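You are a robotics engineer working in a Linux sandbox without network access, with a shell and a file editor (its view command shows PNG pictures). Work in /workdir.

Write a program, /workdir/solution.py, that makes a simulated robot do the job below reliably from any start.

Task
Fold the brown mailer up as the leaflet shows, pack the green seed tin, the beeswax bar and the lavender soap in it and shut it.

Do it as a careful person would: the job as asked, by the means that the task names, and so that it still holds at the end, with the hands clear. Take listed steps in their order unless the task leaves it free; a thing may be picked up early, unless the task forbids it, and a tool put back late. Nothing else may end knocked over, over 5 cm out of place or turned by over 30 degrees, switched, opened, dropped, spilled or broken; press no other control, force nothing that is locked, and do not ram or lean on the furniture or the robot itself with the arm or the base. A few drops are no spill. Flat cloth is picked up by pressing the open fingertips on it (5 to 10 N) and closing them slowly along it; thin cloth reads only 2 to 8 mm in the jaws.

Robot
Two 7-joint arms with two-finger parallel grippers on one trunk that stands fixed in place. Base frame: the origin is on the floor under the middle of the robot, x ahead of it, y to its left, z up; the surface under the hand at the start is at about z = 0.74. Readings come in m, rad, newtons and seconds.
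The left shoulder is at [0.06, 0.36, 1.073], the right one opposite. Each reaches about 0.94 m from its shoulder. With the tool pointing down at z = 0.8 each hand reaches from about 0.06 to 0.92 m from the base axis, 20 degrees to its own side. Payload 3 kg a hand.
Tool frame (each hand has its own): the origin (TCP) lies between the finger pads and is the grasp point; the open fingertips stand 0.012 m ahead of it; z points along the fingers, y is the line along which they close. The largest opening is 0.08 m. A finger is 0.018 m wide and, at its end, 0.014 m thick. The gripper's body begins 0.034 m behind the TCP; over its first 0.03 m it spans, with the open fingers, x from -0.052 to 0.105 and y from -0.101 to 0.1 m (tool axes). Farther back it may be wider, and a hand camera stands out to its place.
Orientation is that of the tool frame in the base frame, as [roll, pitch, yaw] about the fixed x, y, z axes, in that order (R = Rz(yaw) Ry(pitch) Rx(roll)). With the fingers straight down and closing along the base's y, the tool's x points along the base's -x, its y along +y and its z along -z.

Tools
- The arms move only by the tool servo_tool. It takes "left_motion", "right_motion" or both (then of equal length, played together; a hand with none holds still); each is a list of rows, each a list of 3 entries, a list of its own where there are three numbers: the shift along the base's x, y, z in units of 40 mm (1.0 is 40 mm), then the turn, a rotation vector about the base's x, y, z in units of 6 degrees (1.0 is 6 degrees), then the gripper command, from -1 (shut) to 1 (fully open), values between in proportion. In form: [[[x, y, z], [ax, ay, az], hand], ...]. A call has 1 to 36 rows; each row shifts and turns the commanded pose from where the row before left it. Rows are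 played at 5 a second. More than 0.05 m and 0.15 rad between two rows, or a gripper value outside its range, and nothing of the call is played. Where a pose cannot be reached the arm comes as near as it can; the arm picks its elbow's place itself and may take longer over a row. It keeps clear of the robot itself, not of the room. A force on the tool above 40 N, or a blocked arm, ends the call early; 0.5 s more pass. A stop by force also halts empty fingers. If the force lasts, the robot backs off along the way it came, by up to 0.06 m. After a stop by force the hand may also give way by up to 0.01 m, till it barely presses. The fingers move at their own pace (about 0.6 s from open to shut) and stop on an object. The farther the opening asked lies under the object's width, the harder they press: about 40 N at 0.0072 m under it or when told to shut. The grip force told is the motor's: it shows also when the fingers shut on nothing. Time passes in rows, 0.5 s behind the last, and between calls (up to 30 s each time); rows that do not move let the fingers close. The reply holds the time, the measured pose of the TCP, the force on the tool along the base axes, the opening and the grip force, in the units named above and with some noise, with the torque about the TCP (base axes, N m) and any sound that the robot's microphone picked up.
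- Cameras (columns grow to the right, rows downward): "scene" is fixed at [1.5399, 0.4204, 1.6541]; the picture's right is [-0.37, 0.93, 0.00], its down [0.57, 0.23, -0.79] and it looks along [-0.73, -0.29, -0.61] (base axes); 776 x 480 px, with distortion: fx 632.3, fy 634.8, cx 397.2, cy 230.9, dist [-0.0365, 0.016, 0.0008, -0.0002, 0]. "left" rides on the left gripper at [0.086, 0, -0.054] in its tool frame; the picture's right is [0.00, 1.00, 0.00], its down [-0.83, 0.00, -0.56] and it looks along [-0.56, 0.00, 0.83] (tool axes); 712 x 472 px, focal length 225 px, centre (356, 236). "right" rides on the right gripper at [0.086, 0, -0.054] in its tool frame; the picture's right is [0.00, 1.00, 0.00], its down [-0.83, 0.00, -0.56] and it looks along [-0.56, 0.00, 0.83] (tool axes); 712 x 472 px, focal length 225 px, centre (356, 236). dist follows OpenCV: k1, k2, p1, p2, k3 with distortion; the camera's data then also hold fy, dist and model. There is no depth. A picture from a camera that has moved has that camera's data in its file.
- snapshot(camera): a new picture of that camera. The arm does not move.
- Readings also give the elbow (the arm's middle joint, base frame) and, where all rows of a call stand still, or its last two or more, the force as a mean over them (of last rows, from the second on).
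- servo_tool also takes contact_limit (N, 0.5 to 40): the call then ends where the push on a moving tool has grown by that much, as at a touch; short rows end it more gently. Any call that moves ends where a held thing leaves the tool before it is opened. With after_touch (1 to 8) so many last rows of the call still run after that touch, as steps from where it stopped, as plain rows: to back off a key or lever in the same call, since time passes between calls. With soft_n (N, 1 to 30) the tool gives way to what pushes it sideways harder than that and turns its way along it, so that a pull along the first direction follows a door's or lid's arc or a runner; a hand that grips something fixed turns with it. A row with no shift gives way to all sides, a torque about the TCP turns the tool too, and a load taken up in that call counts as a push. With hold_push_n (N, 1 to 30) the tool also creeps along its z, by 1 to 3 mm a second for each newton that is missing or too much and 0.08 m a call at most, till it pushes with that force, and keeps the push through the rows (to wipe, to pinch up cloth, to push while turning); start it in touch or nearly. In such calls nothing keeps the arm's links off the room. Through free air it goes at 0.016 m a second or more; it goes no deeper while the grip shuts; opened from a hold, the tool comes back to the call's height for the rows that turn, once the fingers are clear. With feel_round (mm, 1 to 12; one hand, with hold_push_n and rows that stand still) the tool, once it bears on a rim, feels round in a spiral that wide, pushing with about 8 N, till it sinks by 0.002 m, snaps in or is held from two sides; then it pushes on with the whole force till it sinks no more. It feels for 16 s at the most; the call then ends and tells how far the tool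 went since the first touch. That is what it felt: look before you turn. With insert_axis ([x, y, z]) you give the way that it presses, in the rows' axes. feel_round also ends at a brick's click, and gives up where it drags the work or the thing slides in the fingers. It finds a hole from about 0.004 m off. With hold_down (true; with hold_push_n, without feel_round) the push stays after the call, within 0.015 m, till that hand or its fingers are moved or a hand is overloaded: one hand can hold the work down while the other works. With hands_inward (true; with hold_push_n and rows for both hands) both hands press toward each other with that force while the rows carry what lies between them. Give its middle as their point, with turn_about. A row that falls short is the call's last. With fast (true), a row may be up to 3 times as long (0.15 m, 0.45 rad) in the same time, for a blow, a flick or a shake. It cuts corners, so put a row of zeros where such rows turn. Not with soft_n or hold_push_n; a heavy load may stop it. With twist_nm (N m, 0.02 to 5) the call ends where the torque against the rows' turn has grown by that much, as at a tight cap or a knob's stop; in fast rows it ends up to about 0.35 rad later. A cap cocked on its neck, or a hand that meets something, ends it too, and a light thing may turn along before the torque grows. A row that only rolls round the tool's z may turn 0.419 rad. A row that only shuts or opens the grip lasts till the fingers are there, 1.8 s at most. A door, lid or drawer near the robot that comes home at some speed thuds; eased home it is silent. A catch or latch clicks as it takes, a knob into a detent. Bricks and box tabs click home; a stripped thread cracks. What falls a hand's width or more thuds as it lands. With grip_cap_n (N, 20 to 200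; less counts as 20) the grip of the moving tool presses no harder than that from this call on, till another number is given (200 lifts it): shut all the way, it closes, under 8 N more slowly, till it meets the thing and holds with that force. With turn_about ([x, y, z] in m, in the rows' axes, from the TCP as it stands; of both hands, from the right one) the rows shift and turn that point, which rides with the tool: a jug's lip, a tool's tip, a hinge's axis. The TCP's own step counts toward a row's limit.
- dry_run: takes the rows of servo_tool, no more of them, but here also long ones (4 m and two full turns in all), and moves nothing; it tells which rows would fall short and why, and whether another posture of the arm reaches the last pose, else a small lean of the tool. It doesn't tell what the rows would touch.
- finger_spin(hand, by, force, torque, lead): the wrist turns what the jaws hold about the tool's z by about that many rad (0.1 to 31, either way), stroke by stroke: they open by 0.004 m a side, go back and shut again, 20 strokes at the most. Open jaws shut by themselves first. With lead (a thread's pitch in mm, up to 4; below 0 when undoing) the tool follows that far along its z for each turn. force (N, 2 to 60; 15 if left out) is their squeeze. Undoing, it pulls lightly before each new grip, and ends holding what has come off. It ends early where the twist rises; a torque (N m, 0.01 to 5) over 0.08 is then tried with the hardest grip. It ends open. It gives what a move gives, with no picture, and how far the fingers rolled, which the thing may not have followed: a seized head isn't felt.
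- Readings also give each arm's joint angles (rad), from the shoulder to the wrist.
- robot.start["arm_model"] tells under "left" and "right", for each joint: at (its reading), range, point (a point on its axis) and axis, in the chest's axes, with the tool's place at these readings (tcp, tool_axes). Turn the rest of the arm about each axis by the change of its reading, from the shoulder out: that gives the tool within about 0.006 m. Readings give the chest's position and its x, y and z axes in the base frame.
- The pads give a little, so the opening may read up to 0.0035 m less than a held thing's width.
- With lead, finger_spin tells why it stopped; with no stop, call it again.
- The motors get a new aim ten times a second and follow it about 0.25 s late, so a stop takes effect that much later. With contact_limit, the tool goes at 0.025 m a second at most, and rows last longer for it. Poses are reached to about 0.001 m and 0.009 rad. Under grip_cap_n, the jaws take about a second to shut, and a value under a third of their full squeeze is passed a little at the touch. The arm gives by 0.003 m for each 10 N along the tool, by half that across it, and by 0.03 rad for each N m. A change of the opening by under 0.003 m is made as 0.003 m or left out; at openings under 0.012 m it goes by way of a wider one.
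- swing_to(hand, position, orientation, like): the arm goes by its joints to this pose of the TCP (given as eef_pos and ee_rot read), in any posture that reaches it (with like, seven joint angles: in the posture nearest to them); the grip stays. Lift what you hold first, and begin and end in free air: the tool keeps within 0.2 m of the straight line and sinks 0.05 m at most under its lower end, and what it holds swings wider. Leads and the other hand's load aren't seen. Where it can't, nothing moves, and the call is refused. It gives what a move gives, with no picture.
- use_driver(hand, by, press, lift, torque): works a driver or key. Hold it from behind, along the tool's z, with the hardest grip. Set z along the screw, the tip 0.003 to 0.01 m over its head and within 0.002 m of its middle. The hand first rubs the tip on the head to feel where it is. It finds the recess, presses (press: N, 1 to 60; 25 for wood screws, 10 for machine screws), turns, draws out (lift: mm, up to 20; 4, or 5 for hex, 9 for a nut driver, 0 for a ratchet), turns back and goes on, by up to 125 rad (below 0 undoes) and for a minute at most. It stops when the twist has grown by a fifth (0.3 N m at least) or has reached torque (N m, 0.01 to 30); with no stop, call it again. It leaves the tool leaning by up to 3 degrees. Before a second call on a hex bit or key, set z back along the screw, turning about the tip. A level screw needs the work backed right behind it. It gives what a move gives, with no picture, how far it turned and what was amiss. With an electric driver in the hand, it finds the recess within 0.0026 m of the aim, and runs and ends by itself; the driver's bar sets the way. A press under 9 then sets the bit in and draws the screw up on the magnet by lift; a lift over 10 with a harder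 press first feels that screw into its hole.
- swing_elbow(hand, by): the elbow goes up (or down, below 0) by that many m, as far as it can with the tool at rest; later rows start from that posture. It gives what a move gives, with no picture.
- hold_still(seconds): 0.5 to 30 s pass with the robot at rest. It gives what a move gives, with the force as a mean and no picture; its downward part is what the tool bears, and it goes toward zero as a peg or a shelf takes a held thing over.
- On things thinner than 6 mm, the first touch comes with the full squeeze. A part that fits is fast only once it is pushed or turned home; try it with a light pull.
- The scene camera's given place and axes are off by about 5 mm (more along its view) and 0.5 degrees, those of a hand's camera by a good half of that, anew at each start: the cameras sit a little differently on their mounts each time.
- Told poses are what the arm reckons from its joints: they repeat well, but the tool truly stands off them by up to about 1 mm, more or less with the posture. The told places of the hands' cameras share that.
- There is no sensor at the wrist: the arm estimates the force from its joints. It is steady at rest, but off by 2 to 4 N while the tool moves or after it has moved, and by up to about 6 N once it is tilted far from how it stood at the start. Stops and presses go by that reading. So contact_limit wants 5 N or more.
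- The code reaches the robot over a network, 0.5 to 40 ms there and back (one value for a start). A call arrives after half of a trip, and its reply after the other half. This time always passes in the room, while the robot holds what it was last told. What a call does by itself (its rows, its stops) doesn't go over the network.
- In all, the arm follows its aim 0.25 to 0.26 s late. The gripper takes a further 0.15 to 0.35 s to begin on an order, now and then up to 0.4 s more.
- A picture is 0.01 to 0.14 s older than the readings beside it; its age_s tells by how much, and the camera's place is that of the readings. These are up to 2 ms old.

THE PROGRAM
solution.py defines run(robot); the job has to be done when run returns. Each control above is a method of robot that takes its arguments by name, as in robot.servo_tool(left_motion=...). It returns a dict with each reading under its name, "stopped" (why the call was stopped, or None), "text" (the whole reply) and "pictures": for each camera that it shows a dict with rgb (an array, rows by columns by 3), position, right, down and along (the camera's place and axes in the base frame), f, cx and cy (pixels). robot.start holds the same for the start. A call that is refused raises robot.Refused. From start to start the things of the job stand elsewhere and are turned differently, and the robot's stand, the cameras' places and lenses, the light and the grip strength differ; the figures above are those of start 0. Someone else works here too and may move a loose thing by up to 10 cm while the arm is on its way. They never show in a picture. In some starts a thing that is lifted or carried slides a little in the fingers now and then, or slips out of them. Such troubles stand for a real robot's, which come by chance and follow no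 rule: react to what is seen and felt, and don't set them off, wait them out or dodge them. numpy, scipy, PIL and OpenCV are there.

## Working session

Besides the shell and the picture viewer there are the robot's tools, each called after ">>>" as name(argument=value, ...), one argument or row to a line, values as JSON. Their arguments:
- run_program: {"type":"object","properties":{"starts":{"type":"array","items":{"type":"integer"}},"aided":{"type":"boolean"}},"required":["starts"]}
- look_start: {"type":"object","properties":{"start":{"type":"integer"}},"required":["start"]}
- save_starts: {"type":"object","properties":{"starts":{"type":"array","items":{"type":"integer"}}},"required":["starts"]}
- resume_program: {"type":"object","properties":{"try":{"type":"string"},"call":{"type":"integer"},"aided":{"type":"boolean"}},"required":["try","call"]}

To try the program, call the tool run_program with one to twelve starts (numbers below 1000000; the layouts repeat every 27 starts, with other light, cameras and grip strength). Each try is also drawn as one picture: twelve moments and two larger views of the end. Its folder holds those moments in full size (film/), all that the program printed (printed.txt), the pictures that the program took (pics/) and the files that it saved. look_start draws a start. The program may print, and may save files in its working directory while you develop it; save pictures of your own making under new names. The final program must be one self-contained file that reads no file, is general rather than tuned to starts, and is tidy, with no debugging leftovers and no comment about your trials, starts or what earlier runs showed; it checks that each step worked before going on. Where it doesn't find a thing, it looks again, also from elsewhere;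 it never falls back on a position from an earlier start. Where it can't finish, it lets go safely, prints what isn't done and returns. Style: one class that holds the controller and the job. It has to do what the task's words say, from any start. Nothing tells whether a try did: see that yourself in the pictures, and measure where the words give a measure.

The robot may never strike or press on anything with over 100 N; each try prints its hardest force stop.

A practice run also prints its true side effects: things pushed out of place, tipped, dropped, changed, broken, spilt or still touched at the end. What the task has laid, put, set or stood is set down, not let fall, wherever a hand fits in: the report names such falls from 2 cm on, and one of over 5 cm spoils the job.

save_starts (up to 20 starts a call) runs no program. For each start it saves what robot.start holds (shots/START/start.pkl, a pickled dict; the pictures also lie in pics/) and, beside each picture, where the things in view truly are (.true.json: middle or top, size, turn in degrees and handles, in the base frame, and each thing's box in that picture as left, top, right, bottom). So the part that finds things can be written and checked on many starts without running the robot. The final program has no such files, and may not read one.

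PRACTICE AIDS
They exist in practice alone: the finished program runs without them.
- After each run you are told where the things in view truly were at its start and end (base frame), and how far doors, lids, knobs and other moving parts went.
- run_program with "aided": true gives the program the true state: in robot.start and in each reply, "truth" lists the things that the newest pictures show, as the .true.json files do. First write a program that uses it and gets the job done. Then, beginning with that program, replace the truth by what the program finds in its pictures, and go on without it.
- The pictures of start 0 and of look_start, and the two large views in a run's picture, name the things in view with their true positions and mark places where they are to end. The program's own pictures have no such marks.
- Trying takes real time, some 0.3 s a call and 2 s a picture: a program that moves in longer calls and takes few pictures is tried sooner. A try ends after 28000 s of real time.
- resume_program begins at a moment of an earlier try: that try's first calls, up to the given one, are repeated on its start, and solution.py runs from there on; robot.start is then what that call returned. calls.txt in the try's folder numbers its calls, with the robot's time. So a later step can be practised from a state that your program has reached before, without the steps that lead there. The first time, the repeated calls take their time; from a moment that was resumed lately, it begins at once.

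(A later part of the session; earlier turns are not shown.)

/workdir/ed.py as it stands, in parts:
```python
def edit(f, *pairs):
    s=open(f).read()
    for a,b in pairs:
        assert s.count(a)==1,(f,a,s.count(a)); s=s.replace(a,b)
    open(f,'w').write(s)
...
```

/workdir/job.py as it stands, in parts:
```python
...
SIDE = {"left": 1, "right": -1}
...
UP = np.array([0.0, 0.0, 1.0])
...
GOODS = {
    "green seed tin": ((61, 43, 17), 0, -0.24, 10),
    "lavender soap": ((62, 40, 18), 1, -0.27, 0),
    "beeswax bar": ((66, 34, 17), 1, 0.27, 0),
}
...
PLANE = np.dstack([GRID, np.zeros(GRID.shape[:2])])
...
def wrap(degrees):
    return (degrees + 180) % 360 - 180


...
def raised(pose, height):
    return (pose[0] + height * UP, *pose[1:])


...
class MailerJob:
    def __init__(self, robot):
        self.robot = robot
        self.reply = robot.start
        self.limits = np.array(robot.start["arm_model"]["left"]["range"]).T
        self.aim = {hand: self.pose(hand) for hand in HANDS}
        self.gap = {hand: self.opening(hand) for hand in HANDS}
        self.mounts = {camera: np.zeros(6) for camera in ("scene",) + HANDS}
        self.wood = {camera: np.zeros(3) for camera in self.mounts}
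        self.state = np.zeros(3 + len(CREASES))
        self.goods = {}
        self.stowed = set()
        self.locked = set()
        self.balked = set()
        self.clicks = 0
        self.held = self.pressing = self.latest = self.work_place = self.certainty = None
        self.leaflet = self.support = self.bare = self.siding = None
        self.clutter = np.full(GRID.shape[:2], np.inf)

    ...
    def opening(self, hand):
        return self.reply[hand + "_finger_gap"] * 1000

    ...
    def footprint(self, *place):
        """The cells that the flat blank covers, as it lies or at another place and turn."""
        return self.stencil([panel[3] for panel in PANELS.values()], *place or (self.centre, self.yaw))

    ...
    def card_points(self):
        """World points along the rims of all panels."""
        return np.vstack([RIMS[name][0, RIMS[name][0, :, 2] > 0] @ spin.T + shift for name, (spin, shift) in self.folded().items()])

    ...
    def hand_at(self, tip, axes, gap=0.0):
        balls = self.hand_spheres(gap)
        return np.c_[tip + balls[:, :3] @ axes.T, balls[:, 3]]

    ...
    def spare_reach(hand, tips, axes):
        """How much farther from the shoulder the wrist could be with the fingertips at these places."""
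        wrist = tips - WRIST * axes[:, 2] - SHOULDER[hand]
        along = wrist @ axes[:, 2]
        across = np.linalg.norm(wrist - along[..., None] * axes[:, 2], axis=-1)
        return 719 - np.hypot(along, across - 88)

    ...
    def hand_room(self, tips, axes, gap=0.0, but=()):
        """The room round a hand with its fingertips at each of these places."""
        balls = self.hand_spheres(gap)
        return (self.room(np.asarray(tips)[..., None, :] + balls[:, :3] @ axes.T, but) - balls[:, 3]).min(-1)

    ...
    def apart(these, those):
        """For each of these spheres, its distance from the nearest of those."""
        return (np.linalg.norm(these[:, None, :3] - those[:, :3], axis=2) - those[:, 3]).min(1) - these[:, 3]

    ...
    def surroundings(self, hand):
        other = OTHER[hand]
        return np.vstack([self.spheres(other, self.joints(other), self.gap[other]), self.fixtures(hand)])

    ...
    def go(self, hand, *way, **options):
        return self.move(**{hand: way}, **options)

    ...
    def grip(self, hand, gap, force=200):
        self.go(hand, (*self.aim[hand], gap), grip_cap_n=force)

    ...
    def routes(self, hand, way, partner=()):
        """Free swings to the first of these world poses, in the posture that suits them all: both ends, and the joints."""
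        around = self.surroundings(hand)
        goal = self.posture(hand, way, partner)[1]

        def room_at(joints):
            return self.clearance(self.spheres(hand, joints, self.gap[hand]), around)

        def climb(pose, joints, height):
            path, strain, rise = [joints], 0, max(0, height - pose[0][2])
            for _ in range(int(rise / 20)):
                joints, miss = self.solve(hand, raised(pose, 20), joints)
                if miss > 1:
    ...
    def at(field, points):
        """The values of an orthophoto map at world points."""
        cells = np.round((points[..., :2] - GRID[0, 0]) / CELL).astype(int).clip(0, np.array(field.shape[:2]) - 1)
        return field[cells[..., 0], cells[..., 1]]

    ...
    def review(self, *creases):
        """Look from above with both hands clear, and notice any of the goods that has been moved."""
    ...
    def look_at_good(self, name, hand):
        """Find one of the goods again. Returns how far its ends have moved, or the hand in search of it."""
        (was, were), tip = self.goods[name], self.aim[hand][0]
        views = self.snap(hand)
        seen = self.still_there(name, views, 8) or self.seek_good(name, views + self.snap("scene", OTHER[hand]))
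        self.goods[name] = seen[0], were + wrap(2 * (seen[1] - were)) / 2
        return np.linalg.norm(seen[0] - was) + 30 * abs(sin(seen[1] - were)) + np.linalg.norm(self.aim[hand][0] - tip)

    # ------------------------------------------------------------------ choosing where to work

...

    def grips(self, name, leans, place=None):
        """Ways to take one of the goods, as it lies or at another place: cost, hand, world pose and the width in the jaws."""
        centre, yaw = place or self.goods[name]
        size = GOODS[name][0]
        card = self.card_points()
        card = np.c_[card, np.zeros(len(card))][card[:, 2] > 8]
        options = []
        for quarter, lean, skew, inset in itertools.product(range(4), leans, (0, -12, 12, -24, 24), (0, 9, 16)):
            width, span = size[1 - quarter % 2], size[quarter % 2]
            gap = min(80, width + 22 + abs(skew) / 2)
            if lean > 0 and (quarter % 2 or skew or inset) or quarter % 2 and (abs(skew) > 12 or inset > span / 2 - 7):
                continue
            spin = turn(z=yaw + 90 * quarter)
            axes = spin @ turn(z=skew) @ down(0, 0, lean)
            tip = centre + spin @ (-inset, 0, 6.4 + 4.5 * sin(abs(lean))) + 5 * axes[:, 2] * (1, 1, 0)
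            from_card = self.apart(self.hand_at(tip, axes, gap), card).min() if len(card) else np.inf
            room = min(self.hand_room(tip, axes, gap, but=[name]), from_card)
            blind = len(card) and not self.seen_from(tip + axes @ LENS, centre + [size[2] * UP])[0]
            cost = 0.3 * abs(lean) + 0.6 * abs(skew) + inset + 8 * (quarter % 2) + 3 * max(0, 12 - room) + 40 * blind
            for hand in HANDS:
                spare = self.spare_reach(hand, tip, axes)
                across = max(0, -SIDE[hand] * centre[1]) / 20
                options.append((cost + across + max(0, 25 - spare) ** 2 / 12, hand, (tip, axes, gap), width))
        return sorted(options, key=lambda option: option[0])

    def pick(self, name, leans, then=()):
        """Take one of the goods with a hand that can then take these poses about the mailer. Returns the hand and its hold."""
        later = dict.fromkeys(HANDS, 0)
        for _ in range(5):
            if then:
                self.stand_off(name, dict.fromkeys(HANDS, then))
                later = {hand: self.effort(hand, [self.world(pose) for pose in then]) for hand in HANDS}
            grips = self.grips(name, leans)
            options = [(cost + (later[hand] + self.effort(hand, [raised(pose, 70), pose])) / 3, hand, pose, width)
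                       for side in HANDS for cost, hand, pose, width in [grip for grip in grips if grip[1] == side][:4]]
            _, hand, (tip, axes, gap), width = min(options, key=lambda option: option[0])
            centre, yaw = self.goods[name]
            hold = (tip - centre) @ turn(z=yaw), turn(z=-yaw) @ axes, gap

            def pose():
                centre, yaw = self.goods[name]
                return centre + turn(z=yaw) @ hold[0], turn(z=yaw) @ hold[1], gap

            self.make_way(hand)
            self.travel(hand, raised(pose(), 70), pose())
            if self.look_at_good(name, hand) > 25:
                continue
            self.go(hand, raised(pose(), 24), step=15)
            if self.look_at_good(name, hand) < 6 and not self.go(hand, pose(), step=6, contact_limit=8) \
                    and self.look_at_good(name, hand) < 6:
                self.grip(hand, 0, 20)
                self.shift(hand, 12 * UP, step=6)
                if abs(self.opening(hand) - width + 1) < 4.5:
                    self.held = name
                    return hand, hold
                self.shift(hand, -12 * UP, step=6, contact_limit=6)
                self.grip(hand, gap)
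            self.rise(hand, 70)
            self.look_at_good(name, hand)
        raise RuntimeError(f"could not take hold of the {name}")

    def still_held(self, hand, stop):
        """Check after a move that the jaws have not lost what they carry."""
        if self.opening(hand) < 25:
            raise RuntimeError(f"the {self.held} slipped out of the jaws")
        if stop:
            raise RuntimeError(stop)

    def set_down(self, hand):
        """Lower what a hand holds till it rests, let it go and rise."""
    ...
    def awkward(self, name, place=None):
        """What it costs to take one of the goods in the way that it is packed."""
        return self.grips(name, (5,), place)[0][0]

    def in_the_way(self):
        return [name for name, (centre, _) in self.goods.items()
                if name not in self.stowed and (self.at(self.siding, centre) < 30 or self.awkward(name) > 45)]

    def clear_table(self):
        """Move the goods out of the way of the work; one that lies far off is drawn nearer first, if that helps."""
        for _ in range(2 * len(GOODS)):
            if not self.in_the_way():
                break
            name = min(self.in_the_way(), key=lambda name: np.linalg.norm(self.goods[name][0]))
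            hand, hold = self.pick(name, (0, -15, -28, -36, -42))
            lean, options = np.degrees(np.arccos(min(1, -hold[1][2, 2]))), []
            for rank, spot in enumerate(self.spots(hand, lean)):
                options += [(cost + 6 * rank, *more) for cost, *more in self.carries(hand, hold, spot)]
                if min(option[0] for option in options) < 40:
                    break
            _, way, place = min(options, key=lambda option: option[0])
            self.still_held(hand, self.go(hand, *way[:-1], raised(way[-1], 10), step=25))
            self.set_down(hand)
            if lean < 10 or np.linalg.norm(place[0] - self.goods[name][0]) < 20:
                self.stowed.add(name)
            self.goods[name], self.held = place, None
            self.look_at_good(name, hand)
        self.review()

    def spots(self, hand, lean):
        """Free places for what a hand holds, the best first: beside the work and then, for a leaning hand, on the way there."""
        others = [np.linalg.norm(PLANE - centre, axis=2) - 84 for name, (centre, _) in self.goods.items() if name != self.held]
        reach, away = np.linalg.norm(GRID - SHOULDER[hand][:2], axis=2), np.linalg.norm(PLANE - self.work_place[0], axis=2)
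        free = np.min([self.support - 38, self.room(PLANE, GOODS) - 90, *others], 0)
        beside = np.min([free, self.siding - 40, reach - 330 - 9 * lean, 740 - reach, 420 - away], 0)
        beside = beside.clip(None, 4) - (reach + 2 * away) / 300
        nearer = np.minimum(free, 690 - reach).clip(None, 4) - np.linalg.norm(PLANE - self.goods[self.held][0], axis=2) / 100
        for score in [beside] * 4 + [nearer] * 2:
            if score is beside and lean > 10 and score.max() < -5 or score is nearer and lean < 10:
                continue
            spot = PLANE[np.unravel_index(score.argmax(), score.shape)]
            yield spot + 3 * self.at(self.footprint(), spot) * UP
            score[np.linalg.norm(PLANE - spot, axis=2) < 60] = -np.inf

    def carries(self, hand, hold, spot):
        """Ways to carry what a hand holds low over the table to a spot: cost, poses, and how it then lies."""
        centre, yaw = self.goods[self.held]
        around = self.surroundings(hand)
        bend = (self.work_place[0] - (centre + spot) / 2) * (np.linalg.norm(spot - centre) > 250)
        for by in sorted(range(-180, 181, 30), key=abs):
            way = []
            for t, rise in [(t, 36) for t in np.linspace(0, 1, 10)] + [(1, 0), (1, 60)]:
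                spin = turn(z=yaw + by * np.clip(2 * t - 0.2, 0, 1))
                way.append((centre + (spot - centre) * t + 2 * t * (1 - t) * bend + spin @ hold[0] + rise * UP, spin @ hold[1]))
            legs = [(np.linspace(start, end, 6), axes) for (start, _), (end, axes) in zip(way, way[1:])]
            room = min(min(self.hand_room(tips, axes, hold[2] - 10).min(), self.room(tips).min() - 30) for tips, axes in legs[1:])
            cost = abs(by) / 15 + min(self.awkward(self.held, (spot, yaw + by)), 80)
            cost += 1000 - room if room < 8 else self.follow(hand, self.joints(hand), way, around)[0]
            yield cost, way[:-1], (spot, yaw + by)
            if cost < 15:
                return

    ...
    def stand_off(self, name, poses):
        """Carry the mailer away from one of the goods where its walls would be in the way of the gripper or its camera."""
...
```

>>> run_program(
  starts=[144,158,159],
  aided=true,
)

```text
start 144: the program ran to its end; ended at 107 s after 75 calls; force stops 0; side effects: none; picture: runs/103_start144/film.png
truly, at the start (base frame, m): brown mailer middle [0.645, 0.033, 0.741], turned 118.0 degrees; green seed tin middle [0.846, 0.139, 0.748], turned -104.0 degrees; brown mailer inside top [0.642, 0.031, 0.743], turned 118.0 degrees; beeswax bar middle [0.857, -0.001, 0.748], turned -124.0 degrees; lavender soap middle [0.301, 0.101, 0.749], turned -35.0 degrees; mailer leaflet middle [0.616, -0.362, 0.873], turned -177.0 degrees; brown mailer left inner wall middle [0.734, -0.131, 0.741], turned to -0.0 degrees (shut 90.0, open 0.0); brown mailer left wall top middle [0.719, -0.103, 0.741], turned to -0.0 degrees (shut 90.0, open 0.0); brown mailer left back ear middle [0.629, -0.103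, 0.741], turned to 0.0 degrees (shut 90.0, open 0.0); brown mailer left outer wall middle [0.703, -0.074, 0.741], turned to -0.0 degrees (shut 90.0, open 0.0); brown mailer left lid wing middle [0.554, -0.133, 0.741], turned to 0.0 degrees (shut 90.0, open 0.0); brown mailer left front ear middle [0.768, -0.028, 0.741], turned to -0.0 degrees (shut 90.0, open 0.0); brown mailer right inner wall middle [0.557, 0.197, 0.741], turned to -0.0 degrees (shut 90.0, open 0.0); brown mailer back wall middle [0.574, -0.005, 0.741], turned to -0.0 degrees (shut 90.0, open 0.0); brown mailer right wall top middle [0.572, 0.17, 0.741], turned to -0.0 degrees (shut 90.0, open 0.0); brown mailer lid middle [0.505, -0.042, 0.741], turned to -0.0 degrees (shut 90.0, open 0.0)
truly, at the end (base frame, m): brown mailer middle [0.645, 0.033, 0.741], turned 118.0 degrees; green seed tin middle [0.304, -0.043, 0.748], turned -135.0 degrees; brown mailer inside top [0.642, 0.031, 0.743], turned 118.0 degrees; beeswax bar middle [0.288, 0.115, 0.748], turned -64.0 degrees; lavender soap middle [0.367, -0.129, 0.749], turned -35.0 degrees; mailer leaflet middle [0.616, -0.362, 0.873], turned -177.0 degrees; brown mailer left lid wing middle [0.554, -0.133, 0.741], turned to -0.0 degrees (shut 90.0, open 0.0); brown mailer right inner wall middle [0.557, 0.197, 0.742], turned to -0.0 degrees (shut 90.0, open 0.0); brown mailer right wall top middle [0.572, 0.17, 0.742], turned to -0.0 degrees (shut 90.0, open 0.0); brown mailer right outer wall middle [0.587, 0.141, 0.742], turned to 0.0 degrees (shut 90.0, open 0.0); brown mailer tuck flap middle [0.439, -0.078, 0.741], turned to -0.0 degrees (shut 90.0, open 0.0); brown mailer left back ear middle [0.629, -0.103, 0.742], turned to 0.0 degrees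 (shut 90.0, open 0.0); brown mailer lid middle [0.505, -0.042, 0.741], turned to -0.0 degrees (shut 90.0, open 0.0); brown mailer right back ear middle [0.522, 0.095, 0.742], turned to 0.0 degrees (shut 90.0, open 0.0); brown mailer right front ear middle [0.661, 0.17, 0.742], turned to 0.0 degrees (shut 90.0, open 0.0); brown mailer back wall middle [0.574, -0.005, 0.742], turned to -0.0 degrees (shut 90.0, open 0.0)
truly, parts that move: brown mailer left inner wall turns from 90 (shut) to 0 (open) degrees: -0 at the start, -0 to -0 on the way, -0 at the end; brown mailer left wall top turns from 90 (shut) to 0 (open) degrees: -0 at the start, -0 to -0 on the way, -0 at the end; brown mailer left back ear turns from 90 (shut) to 0 (open) degrees: 0 at the start, 0 to 0 on the way, 0 at the end; brown mailer left outer wall turns from 90 (shut) to 0 (open) degrees: -0 at the start, -0 to -0 on the way, 0 at the end; brown mailer left lid wing turns from 90 (shut) to 0 (open) degrees: 0 at the start, 0 to 0 on the way, -0 at the end; brown mailer left front ear turns from 90 (shut) to 0 (open) degrees: -0 at the start, -0 to -0 on the way, 0 at the end; brown mailer right inner wall turns from 90 (shut) to 0 (open) degrees: -0 at the start, -0 to -0 on the way, -0 at the end; brown mailer back wall turns from 90 (shut) to 0 (open) degrees: -0 at the start, -0 to -0 on the way, -0 at the end
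Not done: laying the blank out, raising the front wall, creasing the back wall, standing both walls up, folding the right ears in, folding the left ears in, locking the left wall, locking the right wall, folding the right wing, folding the left wing, folding the tuck flap, packing the green seed tin, packing the beeswax bar, packing the lavender soap, shutting the lid

start 158: the program ran to its end; ended at 127 s after 91 calls; force stops 0; side effects: none; picture: runs/103_start158/film.png
truly, at the start (base frame, m): brown mailer middle [0.608, -0.101, 0.741], turned 150.0 degrees; green seed tin middle [0.825, -0.032, 0.748], turned -104.0 degrees; brown mailer inside top [0.606, -0.104, 0.743], turned 150.0 degrees; beeswax bar middle [0.899, -0.125, 0.748], turned 107.0 degrees; lavender soap middle [0.357, 0.044, 0.749], turned -45.0 degrees; brown mailer right front ear middle [0.551, 0.024, 0.741], turned to -0.0 degrees (shut 90.0, open 0.0); brown mailer right inner wall middle [0.448, -0.007, 0.741], turned to -0.0 degrees (shut 90.0, open 0.0); brown mailer right wall top middle [0.475, -0.023, 0.741], turned to -0.0 degrees (shut 90.0, open 0.0); brown mailer right outer wall middle [0.503, -0.039, 0.741], turned to -0.0 degrees (shut 90.0, open 0.0); brown mailer lid middle [0.527, -0.238, 0.741], turned to -0.0 degrees (shut 90.0, open 0.0); brown mailer tuck flap middle [0.489, -0.303, 0.741], turned to -0.0 degrees (shut 90.0, open 0.0); mailer leaflet middle [0.716, -0.417, 0.873], turned -166.0 degrees; brown mailer front wall middle [0.649, -0.032, 0.741], turned to 0.0 degrees (shut 90.0, open 0.0); brown mailer left lid wing middle [0.616, -0.291, 0.741], turned to 0.0 degrees (shut 90.0, open 0.0); brown mailer back wall middle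 [0.567, -0.171, 0.741], turned to -0.0 degrees (shut 90.0, open 0.0); brown mailer right lid wing middle [0.438, -0.186, 0.741], turned to 0.0 degrees (shut 90.0, open 0.0)
truly, at the end (base frame, m): brown mailer middle [0.608, -0.101, 0.741], turned 150.0 degrees; green seed tin middle [0.395, -0.379, 0.748], turned -75.0 degrees; brown mailer inside top [0.606, -0.104, 0.743], turned 150.0 degrees; beeswax bar middle [0.292, -0.033, 0.748], turned 108.0 degrees; lavender soap middle [0.312, 0.061, 0.749], turned -45.0 degrees; brown mailer tuck flap middle [0.489, -0.303, 0.741], turned to -0.0 degrees (shut 90.0, open 0.0); mailer leaflet middle [0.716, -0.417, 0.873], turned -166.0 degrees; brown mailer lid middle [0.527, -0.238, 0.741], turned to -0.0 degrees (shut 90.0, open 0.0); brown mailer right front ear middle [0.551, 0.024, 0.742], turned to 0.0 degrees (shut 90.0, open 0.0); brown mailer left lid wing middle [0.616, -0.291, 0.742], turned to 0.0 degrees (shut 90.0, open 0.0); brown mailer right inner wall middle [0.448, -0.007, 0.742], turned to -0.0 degrees (shut 90.0, open 0.0); brown mailer right wall top middle [0.475, -0.023, 0.742], turned to -0.0 degrees (shut 90.0, open 0.0); brown mailer back wall middle [0.567, -0.171, 0.741], turned to 0.0 degrees (shut 90.0, open 0.0); brown mailer right outer wall middle [0.503, -0.039, 0.741], turned to 0.0 degrees (shut 90.0, open 0.0); brown mailer right lid wing middle [0.438, -0.186, 0.741], turned to -0.0 degrees (shut 90.0, open 0.0); brown mailer left back ear middle [0.665, -0.226, 0.742], turned to 0.0 degrees (shut 90.0, open 0.0)
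truly, parts that move: brown mailer right front ear turns from 90 (shut) to 0 (open) degrees: -0 at the start, -0 to -0 on the way, 0 at the end; brown mailer right inner wall turns from 90 (shut) to 0 (open) degrees: -0 at the start, -0 to -0 on the way, -0 at the end; brown mailer right wall top turns from 90 (shut) to 0 (open) degrees: -0 at the start, -0 to -0 on the way, -0 at the end; brown mailer right outer wall turns from 90 (shut) to 0 (open) degrees: -0 at the start, -0 to -0 on the way, 0 at the end; brown mailer lid turns from 90 (shut) to 0 (open) degrees: -0 at the start, -0 to -0 on the way, -0 at the end; brown mailer tuck flap turns from 90 (shut) to 0 (open) degrees: -0 at the start, -0 to -0 on the way, -0 at the end; brown mailer front wall turns from 90 (shut) to 0 (open) degrees: 0 at the start, 0 to 0 on the way, 0 at the end; brown mailer left lid wing turns from 90 (shut) to 0 (open) degrees: 0 at the start, 0 to 0 on the way, 0 at the end
Not done: laying the blank out, raising the front wall, creasing the back wall, standing both walls up, folding the right ears in, folding the left ears in, locking the left wall, locking the right wall, folding the right wing, folding the left wing, folding the tuck flap, packing the green seed tin, packing the beeswax bar, packing the lavender soap, shutting the lid

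start 159: the program ran to its end; ended at 525 s after 473 calls; force stops 0; side effects: none; picture: runs/103_start159/film.png
truly, at the start (base frame, m): brown mailer middle [0.573, -0.05, 0.741], turned 29.0 degrees; green seed tin middle [0.815, 0.108, 0.748], turned -62.0 degrees; brown mailer inside top [0.571, -0.047, 0.743], turned 29.0 degrees; beeswax bar middle [0.866, -0.021, 0.748], turned 130.0 degrees; lavender soap middle [0.274, 0.087, 0.749], turned 59.0 degrees; mailer leaflet middle [0.569, -0.328, 0.873], turned -169.0 degrees; brown mailer front wall middle [0.611, -0.12, 0.741], turned to 0.0 degrees (shut 90.0, open 0.0); brown mailer left front ear middle [0.512, -0.173, 0.741], turned to -0.0 degrees (shut 90.0, open 0.0); brown mailer right lid wing middle [0.587, 0.14, 0.741], turned to 0.0 degrees (shut 90.0, open 0.0); brown mailer right front ear middle [0.709, -0.065, 0.741], turned to -0.0 degrees (shut 90.0, open 0.0); brown mailer tuck flap middle [0.46, 0.156, 0.741], turned to -0.0 degrees (shut 90.0, open 0.0); brown mailer left outer wall middle [0.465, -0.109, 0.741], turned to -0.0 degrees (shut 90.0, open 0.0); brown mailer left wall top middle [0.437, -0.124, 0.741], turned to -0.0 degrees (shut 90.0, open 0.0); brown mailer lid middle [0.496, 0.09, 0.741], turned to -0.0 degrees (shut 90.0, open 0.0); brown mailer left inner wall middle [0.409, -0.14, 0.741], turned to -0.0 degrees (shut 90.0, open 0.0); brown mailer right back ear middle [0.633, 0.073, 0.741], turned to 0.0 degrees (shut 90.0, open 0.0)
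truly, at the end (base frame, m): brown mailer middle [0.573, -0.05, 0.742], turned 29.0 degrees; green seed tin middle [0.337, -0.159, 0.748], turned -92.0 degrees; brown mailer inside top [0.571, -0.047, 0.743], turned 29.0 degrees; beeswax bar middle [0.306, -0.073, 0.748], turned 124.0 degrees; lavender soap middle [0.274, 0.087, 0.749], turned 59.0 degrees; mailer leaflet middle [0.569, -0.328, 0.873], turned -169.0 degrees; brown mailer tuck flap middle [0.46, 0.156, 0.741], turned to 0.0 degrees (shut 90.0, open 0.0); brown mailer lid middle [0.496, 0.09, 0.742], turned to 0.0 degrees (shut 90.0, open 0.0); brown mailer right lid wing middle [0.587, 0.14, 0.742], turned to 0.0 degrees (shut 90.0, open 0.0); brown mailer left front ear middle [0.512, -0.173, 0.742], turned to 0.0 degrees (shut 90.0, open 0.0); brown mailer back wall middle [0.534, 0.021, 0.742], turned to -0.0 degrees (shut 90.0, open 0.0); brown mailer right back ear middle [0.633, 0.073, 0.742], turned to 0.0 degrees (shut 90.0, open 0.0); brown mailer left wall top middle [0.437, -0.124, 0.742], turned to -0.0 degrees (shut 90.0, open 0.0); brown mailer left outer wall middle [0.465, -0.109, 0.742], turned to -0.0 degrees (shut 90.0, open 0.0); brown mailer left inner wall middle [0.409, -0.14, 0.742], turned to -0.0 degrees (shut 90.0, open 0.0); brown mailer left lid wing middle [0.406, 0.04, 0.742], turned to 0.0 degrees (shut 90.0, open 0.0)
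truly, parts that move: brown mailer front wall turns from 90 (shut) to 0 (open) degrees: 0 at the start, 0 to 0 on the way, -0 at the end; brown mailer left front ear turns from 90 (shut) to 0 (open) degrees: -0 at the start, -0 to -0 on the way, 0 at the end; brown mailer right lid wing turns from 90 (shut) to 0 (open) degrees: 0 at the start, 0 to 0 on the way, 0 at the end; brown mailer right front ear turns from 90 (shut) to 0 (open) degrees: -0 at the start, -0 to -0 on the way, 0 at the end; brown mailer tuck flap turns from 90 (shut) to 0 (open) degrees: -0 at the start, -0 to -0 on the way, 0 at the end; brown mailer left outer wall turns from 90 (shut) to 0 (open) degrees: -0 at the start, -0 to -0 on the way, -0 at the end; brown mailer left wall top turns from 90 (shut) to 0 (open) degrees: -0 at the start, -0 to -0 on the way, -0 at the end; brown mailer lid turns from 90 (shut) to 0 (open) degrees: -0 at the start, -0 to -0 on the way, 0 at the end
making room: could not take hold of the beeswax bar
making room: could not take hold of the beeswax bar
making room: could not take hold of the beeswax bar
making room: could not take hold of the beeswax bar
making room: could not take hold of the beeswax bar
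Not done: laying the blank out, raising the front wall, creasing the back wall, standing both walls up, folding the right ears in, folding the left ears in, locking the left wall, locking the right wall, folding the right wing, folding the left wing, folding the tuck flap, packing the green seed tin, packing the beeswax bar, packing the lavender soap, shutting the lid
```

```bash
cd /workdir && grep -n "" runs/103_start159/log.txt | sed -n 38,85p | cut -c1-230; echo ...; tail -62 runs/103_start159/log.txt | head -24 | cut -c1-230; grep -h set_down runs/103_start1{44,58}/log.txt | cut -c1-200
```

```text
38:  38 62s grip:453<grip:2027<pick:1080 r [ 275.4 -116.3    9.3] e[-0.5 -0.4 -0.1] F[-1.3  0.1  1.4] g80.0  
39:  39 64s rise:450<pick:1081<clear_table:1116 r [ 275.2 -116.4   78.6] e[-0.7 -0.6 -0.8] F[-0.5  0.6 -1. ] g80.0  
40:  40 GOOD beeswax bar [868.2 -20.9   0. ] 129 moved 0.9 ERR [2.2 0.1 0. ] -1 t0
41:  41 65s travel:529<travel:2045<pick:1068 r [ 275.4 -115.9   79. ] e F[-0.8  0.3 -0.6] g80.0  
42:  42 GOOD beeswax bar [868.3 -20.8   0. ] 130 moved 0.3 ERR [2.3 0.2 0. ] -0 t0
43:  43 66s pick:1071<clear_table:1116<tried:1895 r [ 275.8 -117.5   33.5] e[ 0.1 -1.1  0.1] F[-1.4  0.3  0.4] g80.0  
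44:  44 GOOD beeswax bar [868.1 -20.7   0. ] 129 moved 0.4 ERR [2.1 0.3 0. ] -1 t0
45:  45 68s pick:1072<clear_table:1116<tried:1895 r [ 275.6 -116.9    9.8] e[ 0.  -0.6  0.4] F[-1.2 -0.   1.9] g80.0  
46:  46 GOOD beeswax bar [868.4 -20.7   0. ] 130 moved 0.5 ERR [2.4 0.3 0. ] -0 t0
47:  47 70s grip:453<grip:2027<pick:1074 r [ 275.7 -117.2    9.9] e[ 0.1 -0.9  0.5] F[-1.1  0.1  1.6] g70.3  
48:  48 70s pick:1075<clear_table:1116<tried:1895 r [ 275.5 -116.8   21.7] e[-0.1 -0.5  0.3] F[-1.5  1.  -1. ] g70.3  
49:  49 72s pick:1079<clear_table:1116<tried:1895 r [ 275.6 -117.     9.8] e[ 0.  -0.7  0.4] F[0.  0.2 2. ] g70.3  
50:  50 72s grip:453<grip:2027<pick:1080 r [ 275.6 -116.9    9.8] e[ 0.  -0.6  0.4] F[0.  0.1 2.3] g80.0  
51:  51 74s rise:450<pick:1081<clear_table:1116 r [ 275.6 -116.9   80.3] e[ 0.  -0.6  0.9] F[-0.8  0.8 -1.4] g80.0  
52:  52 GOOD beeswax bar [868.3 -21.6   0. ] 129 moved 1.3 ERR [2.3 0.4 0. ] -0 t0
53:  53 76s travel:529<travel:2045<pick:1068 r [ 275.6 -117.3   79.1] e F[-1.3  0.6 -0.2] g80.0  
54:  54 GOOD beeswax bar [868.1 -21.5   0. ] 129 moved 0.3 ERR [2.1 0.5 0. ] 0 t0
55:  55 77s pick:1071<clear_table:1116<tried:1895 r [ 274.8 -116.7   33.9] e[-0.4  0.3  0.5] F[-0.7  0.2  1.2] g80.0  
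56:  56 GOOD beeswax bar [868.2 -21.9   0. ] 129 moved 0.5 ERR [2.2 0.1 0. ] -0 t0
57:  57 79s pick:1072<clear_table:1116<tried:1895 r [ 275.1 -117.2   10.4] e[0.  0.2 1. ] F[-1.6  0.8  1.9] g80.0  
58:  58 GOOD beeswax bar [868.6 -21.6   0. ] 129 moved 0.7 ERR [2.6 0.4 0. ] 0 t0
59:  59 80s grip:453<grip:2027<pick:1074 r [ 275.1 -117.     9.9] e[0.  0.4 0.5] F[-1.5 -0.1  0.9] g70.4  
60:  60 81s pick:1075<clear_table:1116<tried:1895 r [ 274.1 -117.6   21.6] e[-1.  -0.2  0.2] F[-1.2  1.5 -1.1] g70.4 barY=-23 
61:  61 82s pick:1079<clear_table:1116<tried:1895 r [ 274.8 -117.5   10.4] e[-0.3 -0.1  1. ] F[-0.5  0.8  0.6] g70.4  
62:  62 83s grip:453<grip:2027<pick:1080 r [ 274.8 -117.5   10.4] e[-0.3 -0.1  1. ] F[-0.5  0.8  1.1] g80.0  
63:  63 85s rise:450<pick:1081<clear_table:1116 r [ 275.  -117.4   79.7] e[-0.1 -0.   0.3] F[-0.7  0.2 -1.3] g80.0  
64:  64 GOOD beeswax bar [868.4 -22.1   0. ] 129 moved 0.9 ERR [2.4 0.9 0. ] -0 t0
65:  65 86s travel:529<travel:2045<pick:1068 r [ 275.1 -117.3   80. ] e F[-0.5  0.5 -0.9] g80.0  
66:  66 GOOD beeswax bar [868.4 -22.    0. ] 129 moved 0.2 ERR [2.4 1.  0. ] -0 t0
67:  67 88s pick:1071<clear_table:1116<tried:1895 r [ 275.1 -118.2   33.3] e[-0.1 -0.6 -0.1] F[-1.7  0.2  0.9] g80.0  
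68:  68 GOOD beeswax bar [868.5 -22.1   0. ] 129 moved 0.1 ERR [2.5 0.9 0. ] -0 t0
69:  69 89s pick:1072<clear_table:1116<tried:1895 r [ 274.9 -118.5    8.8] e[-0.3 -0.8 -0.6] F[-1.1 -0.3  1.9] g80.0  
70:  70 GOOD beeswax bar [868.4 -22.    0. ] 129 moved 0.1 ERR [2.4 1.  0. ] -0 t0
71:  71 91s grip:453<grip:2027<pick:1074 r [ 275.  -118.5    9. ] e[-0.2 -0.8 -0.4] F[-1.  -0.4  1.9] g70.3  
72:  72 92s pick:1075<clear_table:1116<tried:1895 r [ 274.9 -118.5   21. ] e[-0.3 -0.8 -0.4] F[-0.3  0.4  0.4] g70.3  
73:  73 93s pick:1079<clear_table:1116<tried:1895 r [ 275.2 -118.2    9.2] e[-0.  -0.5 -0.2] F[-1.   0.7  1.2] g70.2  
74:  74 94s grip:453<grip:2027<pick:1080 r [ 275.3 -118.3    9.2] e[ 0.  -0.6 -0.2] F[-1.   0.9  1.7] g80.0  
75:  75 95s rise:450<pick:1081<clear_table:1116 r [ 275.1 -118.5   78.4] e[-0.1 -0.8 -1. ] F[-1.3  0.1 -1.4] g80.0  
76:  76 GOOD beeswax bar [868.8 -22.9   0. ] 128 moved 1.1 ERR [1.8 1.1 0. ] 0 t0
77:  77 97s travel:529<travel:2045<pick:1068 r [ 275.1 -118.5   79.3] e F[-1.   0.7 -0.5] g80.0  
78:  78 GOOD beeswax bar [869.  -22.7   0. ] 128 moved 0.5 ERR [2.  1.3 0. ] 0 t0
79:  79 98s pick:1071<clear_table:1116<tried:1895 r [ 275.6 -118.5   33.9] e[0.2 0.1 0.4] F[-1.5  0.2  0.7] g80.0  
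80:  80 GOOD beeswax bar [869.1 -23.    0. ] 128 moved 0.3 ERR [2.1 1.  0. ] 0 t0
81:  81 100s pick:1072<clear_table:1116<tried:1895 r [ 275.4 -118.7    9.4] e[ 0.   0.1 -0.1] F[-1.8  0.5  2.5] g80.0  
82:  82 GOOD beeswax bar [869.3 -22.7   0. ] 128 moved 0.3 ERR [2.3 1.3 0. ] 0 t0
83:  83 102s grip:453<grip:2027<pick:1074 r [ 275.3 -118.8    9.4] e[-0.   0.  -0.1] F[-1.8  0.5  2.5] g70.2  
84:  84 102s pick:1075<clear_table:1116<tried:1895 r [ 275.  -118.8   21.2] e[-0.4  0.1 -0.3] F[-0.6 -0.1 -0.7] g70.2  
85:  85 104s pick:1079<clear_table:1116<tried:1895 r [ 275.  -119.     9.8] e[-0.4 -0.1  0.3] F[-1.  -0.5  0.9] g70.2  
...
  412 460s grip:453<grip:2027<pick:1074 r [ 274.  -126.3    9.7] e[ 0.1 -0.3  0.3] F[-0.1 -0.   1.8] g70.4  
  413 461s pick:1075<clear_table:1116<tried:1895 r [ 273.5 -126.4   21.6] e[-0.4 -0.4  0.2] F[-0.2 -0.2 -1.7] g70.4  
  414 462s pick:1079<clear_table:1116<tried:1895 r [ 274.1 -126.2   10.3] e[ 0.2 -0.1  0.9] F[ 0.6 -0.2 -0.3] g70.4  
  415 463s grip:453<grip:2027<pick:1080 r [ 274.1 -126.2   10.2] e[ 0.2 -0.1  0.8] F[ 0.6 -0.2  0.1] g80.0  
  416 465s rise:450<pick:1081<clear_table:1116 r [ 273.9 -125.8   79.4] e[ 0.   0.2 -0. ] F[-0.3  0.4 -1.9] g80.0  
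  417 GOOD beeswax bar [871.3 -29.9   0. ] 122 moved 0.5 ERR [2.3 0.1 0. ] 0 t0
  418 466s travel:529<travel:2045<pick:1068 r [ 273.2 -126.5   79.6] e F[ 0.2  0.9 -0.9] g80.0  
  419 GOOD beeswax bar [871.1 -29.8   0. ] 122 moved 0.3 ERR [2.1 0.2 0. ] -0 t0
  420 468s pick:1071<clear_table:1116<tried:1895 r [ 274.  -126.8   33.6] e[ 0.1 -0.5  0.2] F[ 0.2 -1.   0.3] g80.0  
  421 GOOD beeswax bar [871.2 -29.8   0. ] 122 moved 0.2 ERR [2.2 0.2 0. ] -0 t0
  422 469s pick:1072<clear_table:1116<tried:1895 r [ 274.3 -126.8    9.1] e[ 0.4 -0.4 -0.3] F[ 0.3 -0.1  0.6] g80.0  
  423 GOOD beeswax bar [871.6 -29.7   0. ] 122 moved 0.6 ERR [2.6 0.3 0. ] 0 t0
  424 471s grip:453<grip:2027<pick:1074 r [ 274.2 -126.7    9. ] e[ 0.2 -0.3 -0.4] F[ 0.3 -0.1  0.6] g70.6  
  425 472s pick:1075<clear_table:1116<tried:1895 r [ 273.9 -126.7   20.8] e[-0.1 -0.3 -0.6] F[-0.3 -0.2 -1.9] g70.6  
  426 473s pick:1079<clear_table:1116<tried:1895 r [ 273.9 -126.7    9.1] e[-0.  -0.3 -0.3] F[-0.7 -0.4 -0.9] g70.6  
  427 474s grip:453<grip:2027<pick:1080 r [ 274.  -126.8    9.1] e[ 0.1 -0.4 -0.3] F[-0.7 -0.4 -0.6] g80.0  
  428 475s rise:450<pick:1081<clear_table:1116 r [ 273.8 -126.8   79. ] e[-0.2 -0.4 -0.4] F[-0.9  0.5 -1.3] g80.0  
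  429 GOOD beeswax bar [871.3 -30.8   0. ] 122 moved 1.2 ERR [2.3 0.2 0. ] 0 t0
  430 477s travel:529<travel:2045<pick:1068 r [ 273.2 -127.6   80. ] e F[ 0.3  0.4 -0.5] g80.0  
  431 GOOD beeswax bar [871.2 -30.3   0. ] 121 moved 0.9 ERR [2.2 0.7 0. ] -1 t0
  432 478s pick:1071<clear_table:1116<tried:1895 r [ 273.7 -126.5   32.4] e[-0.   0.3 -1. ] F[-0.2  0.1  0.3] g80.0  
  433 GOOD beeswax bar [871.3 -30.4   0. ] 122 moved 0.3 ERR [2.3 0.6 0. ] -0 t0
  434 480s pick:1072<clear_table:1116<tried:1895 r [ 274.1 -126.9    9. ] e[ 0.5  0.1 -0.4] F[-1.2  0.5  1.7] g80.0  
  435 GOOD beeswax bar [871.4 -30.6   0. ] 122 moved 0.3 ERR [2.4 0.4 0. ] -0 t0
  24 37s set_down:1097<clear_table:1124<tried:1895 r [-12.5 320.9   6.2] e[-0.8 -1.2  2.2] F[-2.8  0.3  0.4] g39.5  STOP stopped in row 4 (right hand): the force on the tool changed by as much as was 
  25 38s grip:453<grip:2027<set_down:1099 r [-12.5 320.9   6.1] e[ 0.   0.  -0.1] F[-2.9  0.4  0.6] g55.5  
  26 39s rise:450<set_down:1100<clear_table:1124 r [-12.8 322.   66.3] e[-0.3  1.1  0.1] F[-1.5 -0.2 -1.8] g55.5  
  39 59s set_down:1097<clear_table:1124<tried:1895 l [ 23.9 -57.2  12.1] e[ 0.4 -0.1  5. ] F[-2.8 -0.2  1.8] g65.5  STOP stopped in row 4 (left hand): the force on the tool changed by as much as was a
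  40 60s grip:453<grip:2027<set_down:1099 l [ 23.9 -57.1  12. ] e[ 0.   0.1 -0.1] F[-3.1 -0.1  1.8] g79.5  
  41 62s rise:450<set_down:1100<clear_table:1124 l [ 24.  -57.2  71.4] e[ 0.1  0.  -0.7] F[-5.3  0.6  0.6] g79.5  
  53 78s set_down:1097<clear_table:1124<tried:1895 l [241.1 275.6   6.5] e[ 0.1 -0.7  2.5] F[-2.1  1.5  1.4] g33.4  STOP stopped in row 4 (left hand): the force on the tool changed by as much as was a
  54 79s grip:453<grip:2027<set_down:1099 l [241.  275.5   6.5] e[-0.1 -0.1 -0. ] F[-1.9  1.4  1.9] g49.4  
  55 80s rise:450<set_down:1100<clear_table:1124 l [240.9 276.4  66.5] e[-0.2  0.8  0. ] F[-0.9  1.1  0. ] g49.4  
  67 101s set_down:1097<clear_table:1124<tried:1895 l [ 95.  336.7   7.3] e[-0.   0.5  2.2] F[-0.4  2.2  0.2] g60.5  STOP stopped in row 4 (left hand): the force on the tool changed by as much as was 
  68 102s grip:453<grip:2027<set_down:1099 l [ 95.  336.7   7.3] e[0. 0. 0.] F[-0.7  2.2 -0.2] g76.5  
  69 103s rise:450<set_down:1100<clear_table:1124 l [ 95.2 337.1  67.3] e[0.2 0.4 0. ] F[-0.2  1.  -1.6] g76.5  
  24 35s set_down:1097<clear_table:1124<tried:1895 l [338.6   9.5   5.9] e[-0.4  0.6  1.9] F[ 0.6 -0.9  1.6] g39.4  STOP stopped in row 4 (left hand): the force on the tool changed by as much as was a
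  25 36s grip:453<grip:2027<set_down:1099 l [338.6   9.5   5.9] e[0.1 0.1 0. ] F[ 0.5 -0.7  1.3] g55.4  
  26 38s rise:450<set_down:1100<clear_table:1124 l [339.2   8.8  65.3] e[ 0.6 -0.7 -0.6] F[ 0.7 -1.   0.8] g55.4  
  39 57s set_down:1097<clear_table:1124<tried:1895 r [-67.3 -50.6  11.7] e[-0.4  0.9  4.7] F[2.  0.4 0.6] g42.7  STOP stopped in row 4 (right hand): the force on the tool changed by as much as was ask
  40 58s grip:453<grip:2027<set_down:1099 r [-67.3 -50.6  11.7] e[0. 0. 0.] F[2.  0.3 0.6] g58.7  
  41 59s rise:450<set_down:1100<clear_table:1124 r [-67.1 -50.2  71.5] e[ 0.2  0.3 -0.2] F[ 1.3 -1.8 -2.2] g58.7  
  53 78s set_down:1097<clear_table:1124<tried:1895 r [ 44.8 347.3   5.7] e[0.4 1.  1.7] F[ 0.1 -0.1  2.4] g42.4  STOP stopped in row 4 (right hand): the force on the tool changed by as much as was ask
  54 79s grip:453<grip:2027<set_down:1099 r [ 44.8 347.3   5.7] e[0. 0. 0.] F[ 0.1 -0.3  2.2] g58.4  
  55 80s rise:450<set_down:1100<clear_table:1124 r [ 45.3 347.7  65.3] e[ 0.5  0.4 -0.4] F[ 0.3 -0.5 -0.3] g58.4  
  68 98s set_down:1097<clear_table:1124<tried:1895 r [-87.2 -37.8  12.9] e[-0.1 -0.3  5.9] F[1.7 1.6 2.5] g65.6  STOP stopped in row 4 (right hand): the force on the tool changed by as much as was ask
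  69 100s grip:453<grip:2027<set_down:1099 r [-86.8 -37.2  11.8] e[ 0.4  0.6 -1.1] F[1.3 1.1 1.6] g79.6  
  70 101s rise:450<set_down:1100<clear_table:1124 r [-86.3 -37.3  72. ] e[ 0.9  0.5 -0.9] F[ 1.2 -0.6 -0.7] g79.6  
  83 120s set_down:1097<clear_table:1124<tried:1895 r [307.1 101.5   6.3] e[-0.7 -0.3  2.3] F[0.2 0.3 1.6] g33.4  STOP stopped in row 4 (right hand): the force on the tool changed by as much as was as
  84 121s grip:453<grip:2027<set_down:1099 r [307.1 101.5   6.3] e[0. 0. 0.] F[-0.   0.4  1.9] g49.4  
  85 122s rise:450<set_down:1100<clear_table:1124 r [307.1 102.   66.8] e[0.1 0.5 0.5] F[ 0.8  0.1 -0.4] g49.4  
```

```bash
cd /workdir && cat ed.py && cat > /tmp/e1.py <<'E'
from ed import *
edit('b_core',
("""        self.balked = set()
""","""        self.balked = set()
        self.fumbled = []
"""))
edit('e_goods',
('''    def grips(self, name, leans, place=None):
        """Ways to take one of the goods, as it lies or at another place: cost, hand, world pose and the width in the jaws."""
        centre, yaw = place or self.goods[name]
        size = GOODS[name][0]
        card = self.card_points()
        card = np.c_[card, np.zeros(len(card))][card[:, 2] > 8]
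        options = []
''','''    def standing_card(self):
        """Spheres of no size along the rims of the panels that stand up from the table."""
        card = self.card_points()
        return np.c_[card, np.zeros(len(card))][card[:, 2] > 8]

    def grips(self, name, leans, place=None):
        """Ways to take one of the goods, as it lies or at another place: cost, hand, world pose and how wide it may read."""
        centre, yaw = place or self.goods[name]
        size = GOODS[name][0]
        card = self.standing_card()
        options = []
'''),
('''            from_card = self.apart(self.hand_at(tip, axes, gap), card).min() if len(card) else np.inf
            room = min(self.hand_room(tip, axes, gap, but=[name]), from_card)
''','''            room = min(self.hand_room(tip, axes, gap, but=[name]), self.apart(self.hand_at(tip, axes, gap), card).min())
'''),
('''            cost = 0.3 * abs(lean) + 0.6 * abs(skew) + inset + 8 * (quarter % 2) + 3 * max(0, 12 - room) + 40 * blind
            for hand in HANDS:
                spare = self.spare_reach(hand, tip, axes)
                across = max(0, -SIDE[hand] * centre[1]) / 20
                options.append((cost + across + max(0, 25 - spare) ** 2 / 12, hand, (tip, axes, gap), width))
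''','''            cost = 0.3 * abs(lean) + 0.6 * abs(skew) + inset + 8 * (quarter % 2) + max(0, 36 - 3 * room, 48 - 9 * room) + 40 * blind
            failed = [hand for hand, was, were in self.fumbled if np.linalg.norm(was - tip) < 20 and np.abs(were - axes).max() < 0.1]
            for hand in HANDS:
                strain = max(0, 25 - self.spare_reach(hand, tip, axes)) ** 2 / 12 + max(0, -SIDE[hand] * centre[1]) / 20
                options.append((cost + strain + 4 * (len(failed) + failed.count(hand)), hand, (tip, axes, gap),
                                (width - 5.5, width + 3.5 + 0.3 * abs(skew))))
'''),
('''                self.stand_off(name, dict.fromkeys(HANDS, then))
                later =''','''                self.stand_off(name, dict.fromkeys(HANDS, then))
                if name not in self.stowed and self.awkward(name) > 55:
                    self.stow(name)
                    continue
                later ='''),
('''/ 3, hand, pose, width)
                       for side in HANDS for cost, hand, pose, width in [grip for grip in grips if grip[1] == side][:4]]
            _, hand, (tip, axes, gap), width = min(options, key=lambda option: option[0])
''','''/ 3, hand, pose, widths)
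                       for side in HANDS for cost, hand, pose, widths in [grip for grip in grips if grip[1] == side][:4]]
            _, hand, (tip, axes, gap), (least, most) = min(options, key=lambda option: option[0])
            self.fumbled.append((hand, tip, axes))
'''),
('''                if abs(self.opening(hand) - width + 1) < 4.5:
                    self.held = name
''','''                if least < self.opening(hand) < most:
                    self.held, self.fumbled = name, []
                    self.stowed.discard(name)
'''),
('''        """Move the goods out of the way of the work; one that lies far off is drawn nearer first, if that helps."""
        for _ in range(2 * len(GOODS)):
            if not self.in_the_way():
                break
            name = min(self.in_the_way(), key=lambda name: np.linalg.norm(self.goods[name][0]))
            hand, hold = self.pick(name, (0, -15, -28, -36, -42))
            lean, options = np.degrees(np.arccos(min(1, -hold[1][2, 2]))), []
            for rank, spot in enumerate(self.spots(hand, lean)):
                options += [(cost + 6 * rank, *more) for cost, *more in self.carries(hand, hold, spot)]
                if min(option[0] for option in options) < 40:
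                    break
            _, way, place = min(options, key=lambda option: option[0])
            self.still_held(hand, self.go(hand, *way[:-1], raised(way[-1], 10), step=25))
            self.set_down(hand)
            if lean < 10 or np.linalg.norm(place[0] - self.goods[name][0]) < 20:
                self.stowed.add(name)
            self.goods[name], self.held = place, None
            self.look_at_good(name, hand)
        self.review()
''','''        """Move the goods out of the way of the work, the nearest first."""
        for _ in range(2 * len(GOODS)):
            if not self.in_the_way():
                break
            self.stow(min(self.in_the_way(), key=lambda name: np.linalg.norm(self.goods[name][0])))
        self.review()

    def stow(self, name):
        """Take one of the goods in whatever way is free and lay it where it is easy to take, or at least nearer."""
        hand, hold = self.pick(name, (0, -15, -28, -36, -42))
        lean, options = np.degrees(np.arccos(min(1, -hold[1][2, 2]))), []
        for rank, spot in enumerate(self.spots(hand, lean)):
            options += [(cost + 6 * rank, *more) for cost, *more in self.carries(hand, hold, spot)]
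            if min(option[0] for option in options) < 40:
                break
        _, way, place = min(options, key=lambda option: option[0])
        self.still_held(hand, self.go(hand, *way[:-1], raised(way[-1], 10), step=25))
        self.set_down(hand)
        if lean < 10 or np.linalg.norm(place[0] - self.goods[name][0]) < 20:
            self.stowed.add(name)
        self.goods[name], self.held = place, None
        self.look_at_good(name, hand)
'''),
('''        free = np.min([self.support - 38, self.room(PLANE, GOODS) - 90, *others], 0)
''','''        box = [np.linalg.norm(PLANE - self.centre, axis=2) - 230] if self.locked else []
        free = np.min([self.support - 38, self.room(PLANE, GOODS) - 90, *others, *box], 0)
'''),
('''            yield spot + 3 * self.at(self.footprint(), spot) * UP
''','''            yield spot + 3 * (not box and self.at(self.footprint(), spot)) * UP
'''),
('''        around = self.surroundings(hand)
        bend = (self.work_place[0] - (centre + spot) / 2) * (np.linalg.norm(spot - centre) > 250)
''','''        around, card = self.surroundings(hand), self.standing_card()
        bend = (self.work_place[0] - (centre + spot) / 2) * (np.linalg.norm(spot - centre) > 250 and not self.locked)
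'''),
('''            cost = abs(by) / 15 + min(self.awkward''','''            room = min(room, *(self.apart(self.hand_at(*pose, hold[2] + 30), card).min() for pose in way[1:]))
            cost = abs(by) / 15 + min(self.awkward'''),
)
edit('b_core',
('''axis=2) - those[:, 3]).min(1) - these[:, 3]''','''axis=2) - those[:, 3]).min(1, initial=np.inf) - these[:, 3]'''))
edit('d_track',
('''        self.goods[name] = seen[0], were + wrap(2 * (seen[1] - were)) / 2
''','''        self.goods[name] = seen[0], were + wrap(2 * (seen[1] - were)) / 2
        if np.linalg.norm(seen[0] - was) > 25:
            self.stowed.discard(name)
'''))
E
grep -n "def edit" -A8 ed.py | head -3; grep -n "self.locked\b" src/*.py | cut -c1-170
```

```text
def edit(f, *pairs):
    s=open(f).read()
    for a,b in pairs:
        assert s.count(a)==1,(f,a,s.count(a)); s=s.replace(a,b)
    open(f,'w').write(s)
def between(f, a, b, new):
    s=open(f).read(); i=s.index(a); k=s.index(b,i) if b else len(s); open(f,'w').write(s[:i]+new+s[k:])
1:def edit(f, *pairs):
2-    s=open(f).read()
3-    for a,b in pairs:
src/b_core.py:14:        self.locked = set()
src/d_track.py:110:        unsure = [15, 15, 15] + [0.05 if crease in self.locked else 10 if crease in creases else 3 for crease in CREASES]
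src/d_track.py:119:                for angle in [was] if crease in self.locked else range(-32, 113, 4):
src/f_fold.py:503:                self.locked.update(square)
src/f_fold.py:629:            locked = partial(self.locked.issuperset, flap)
```

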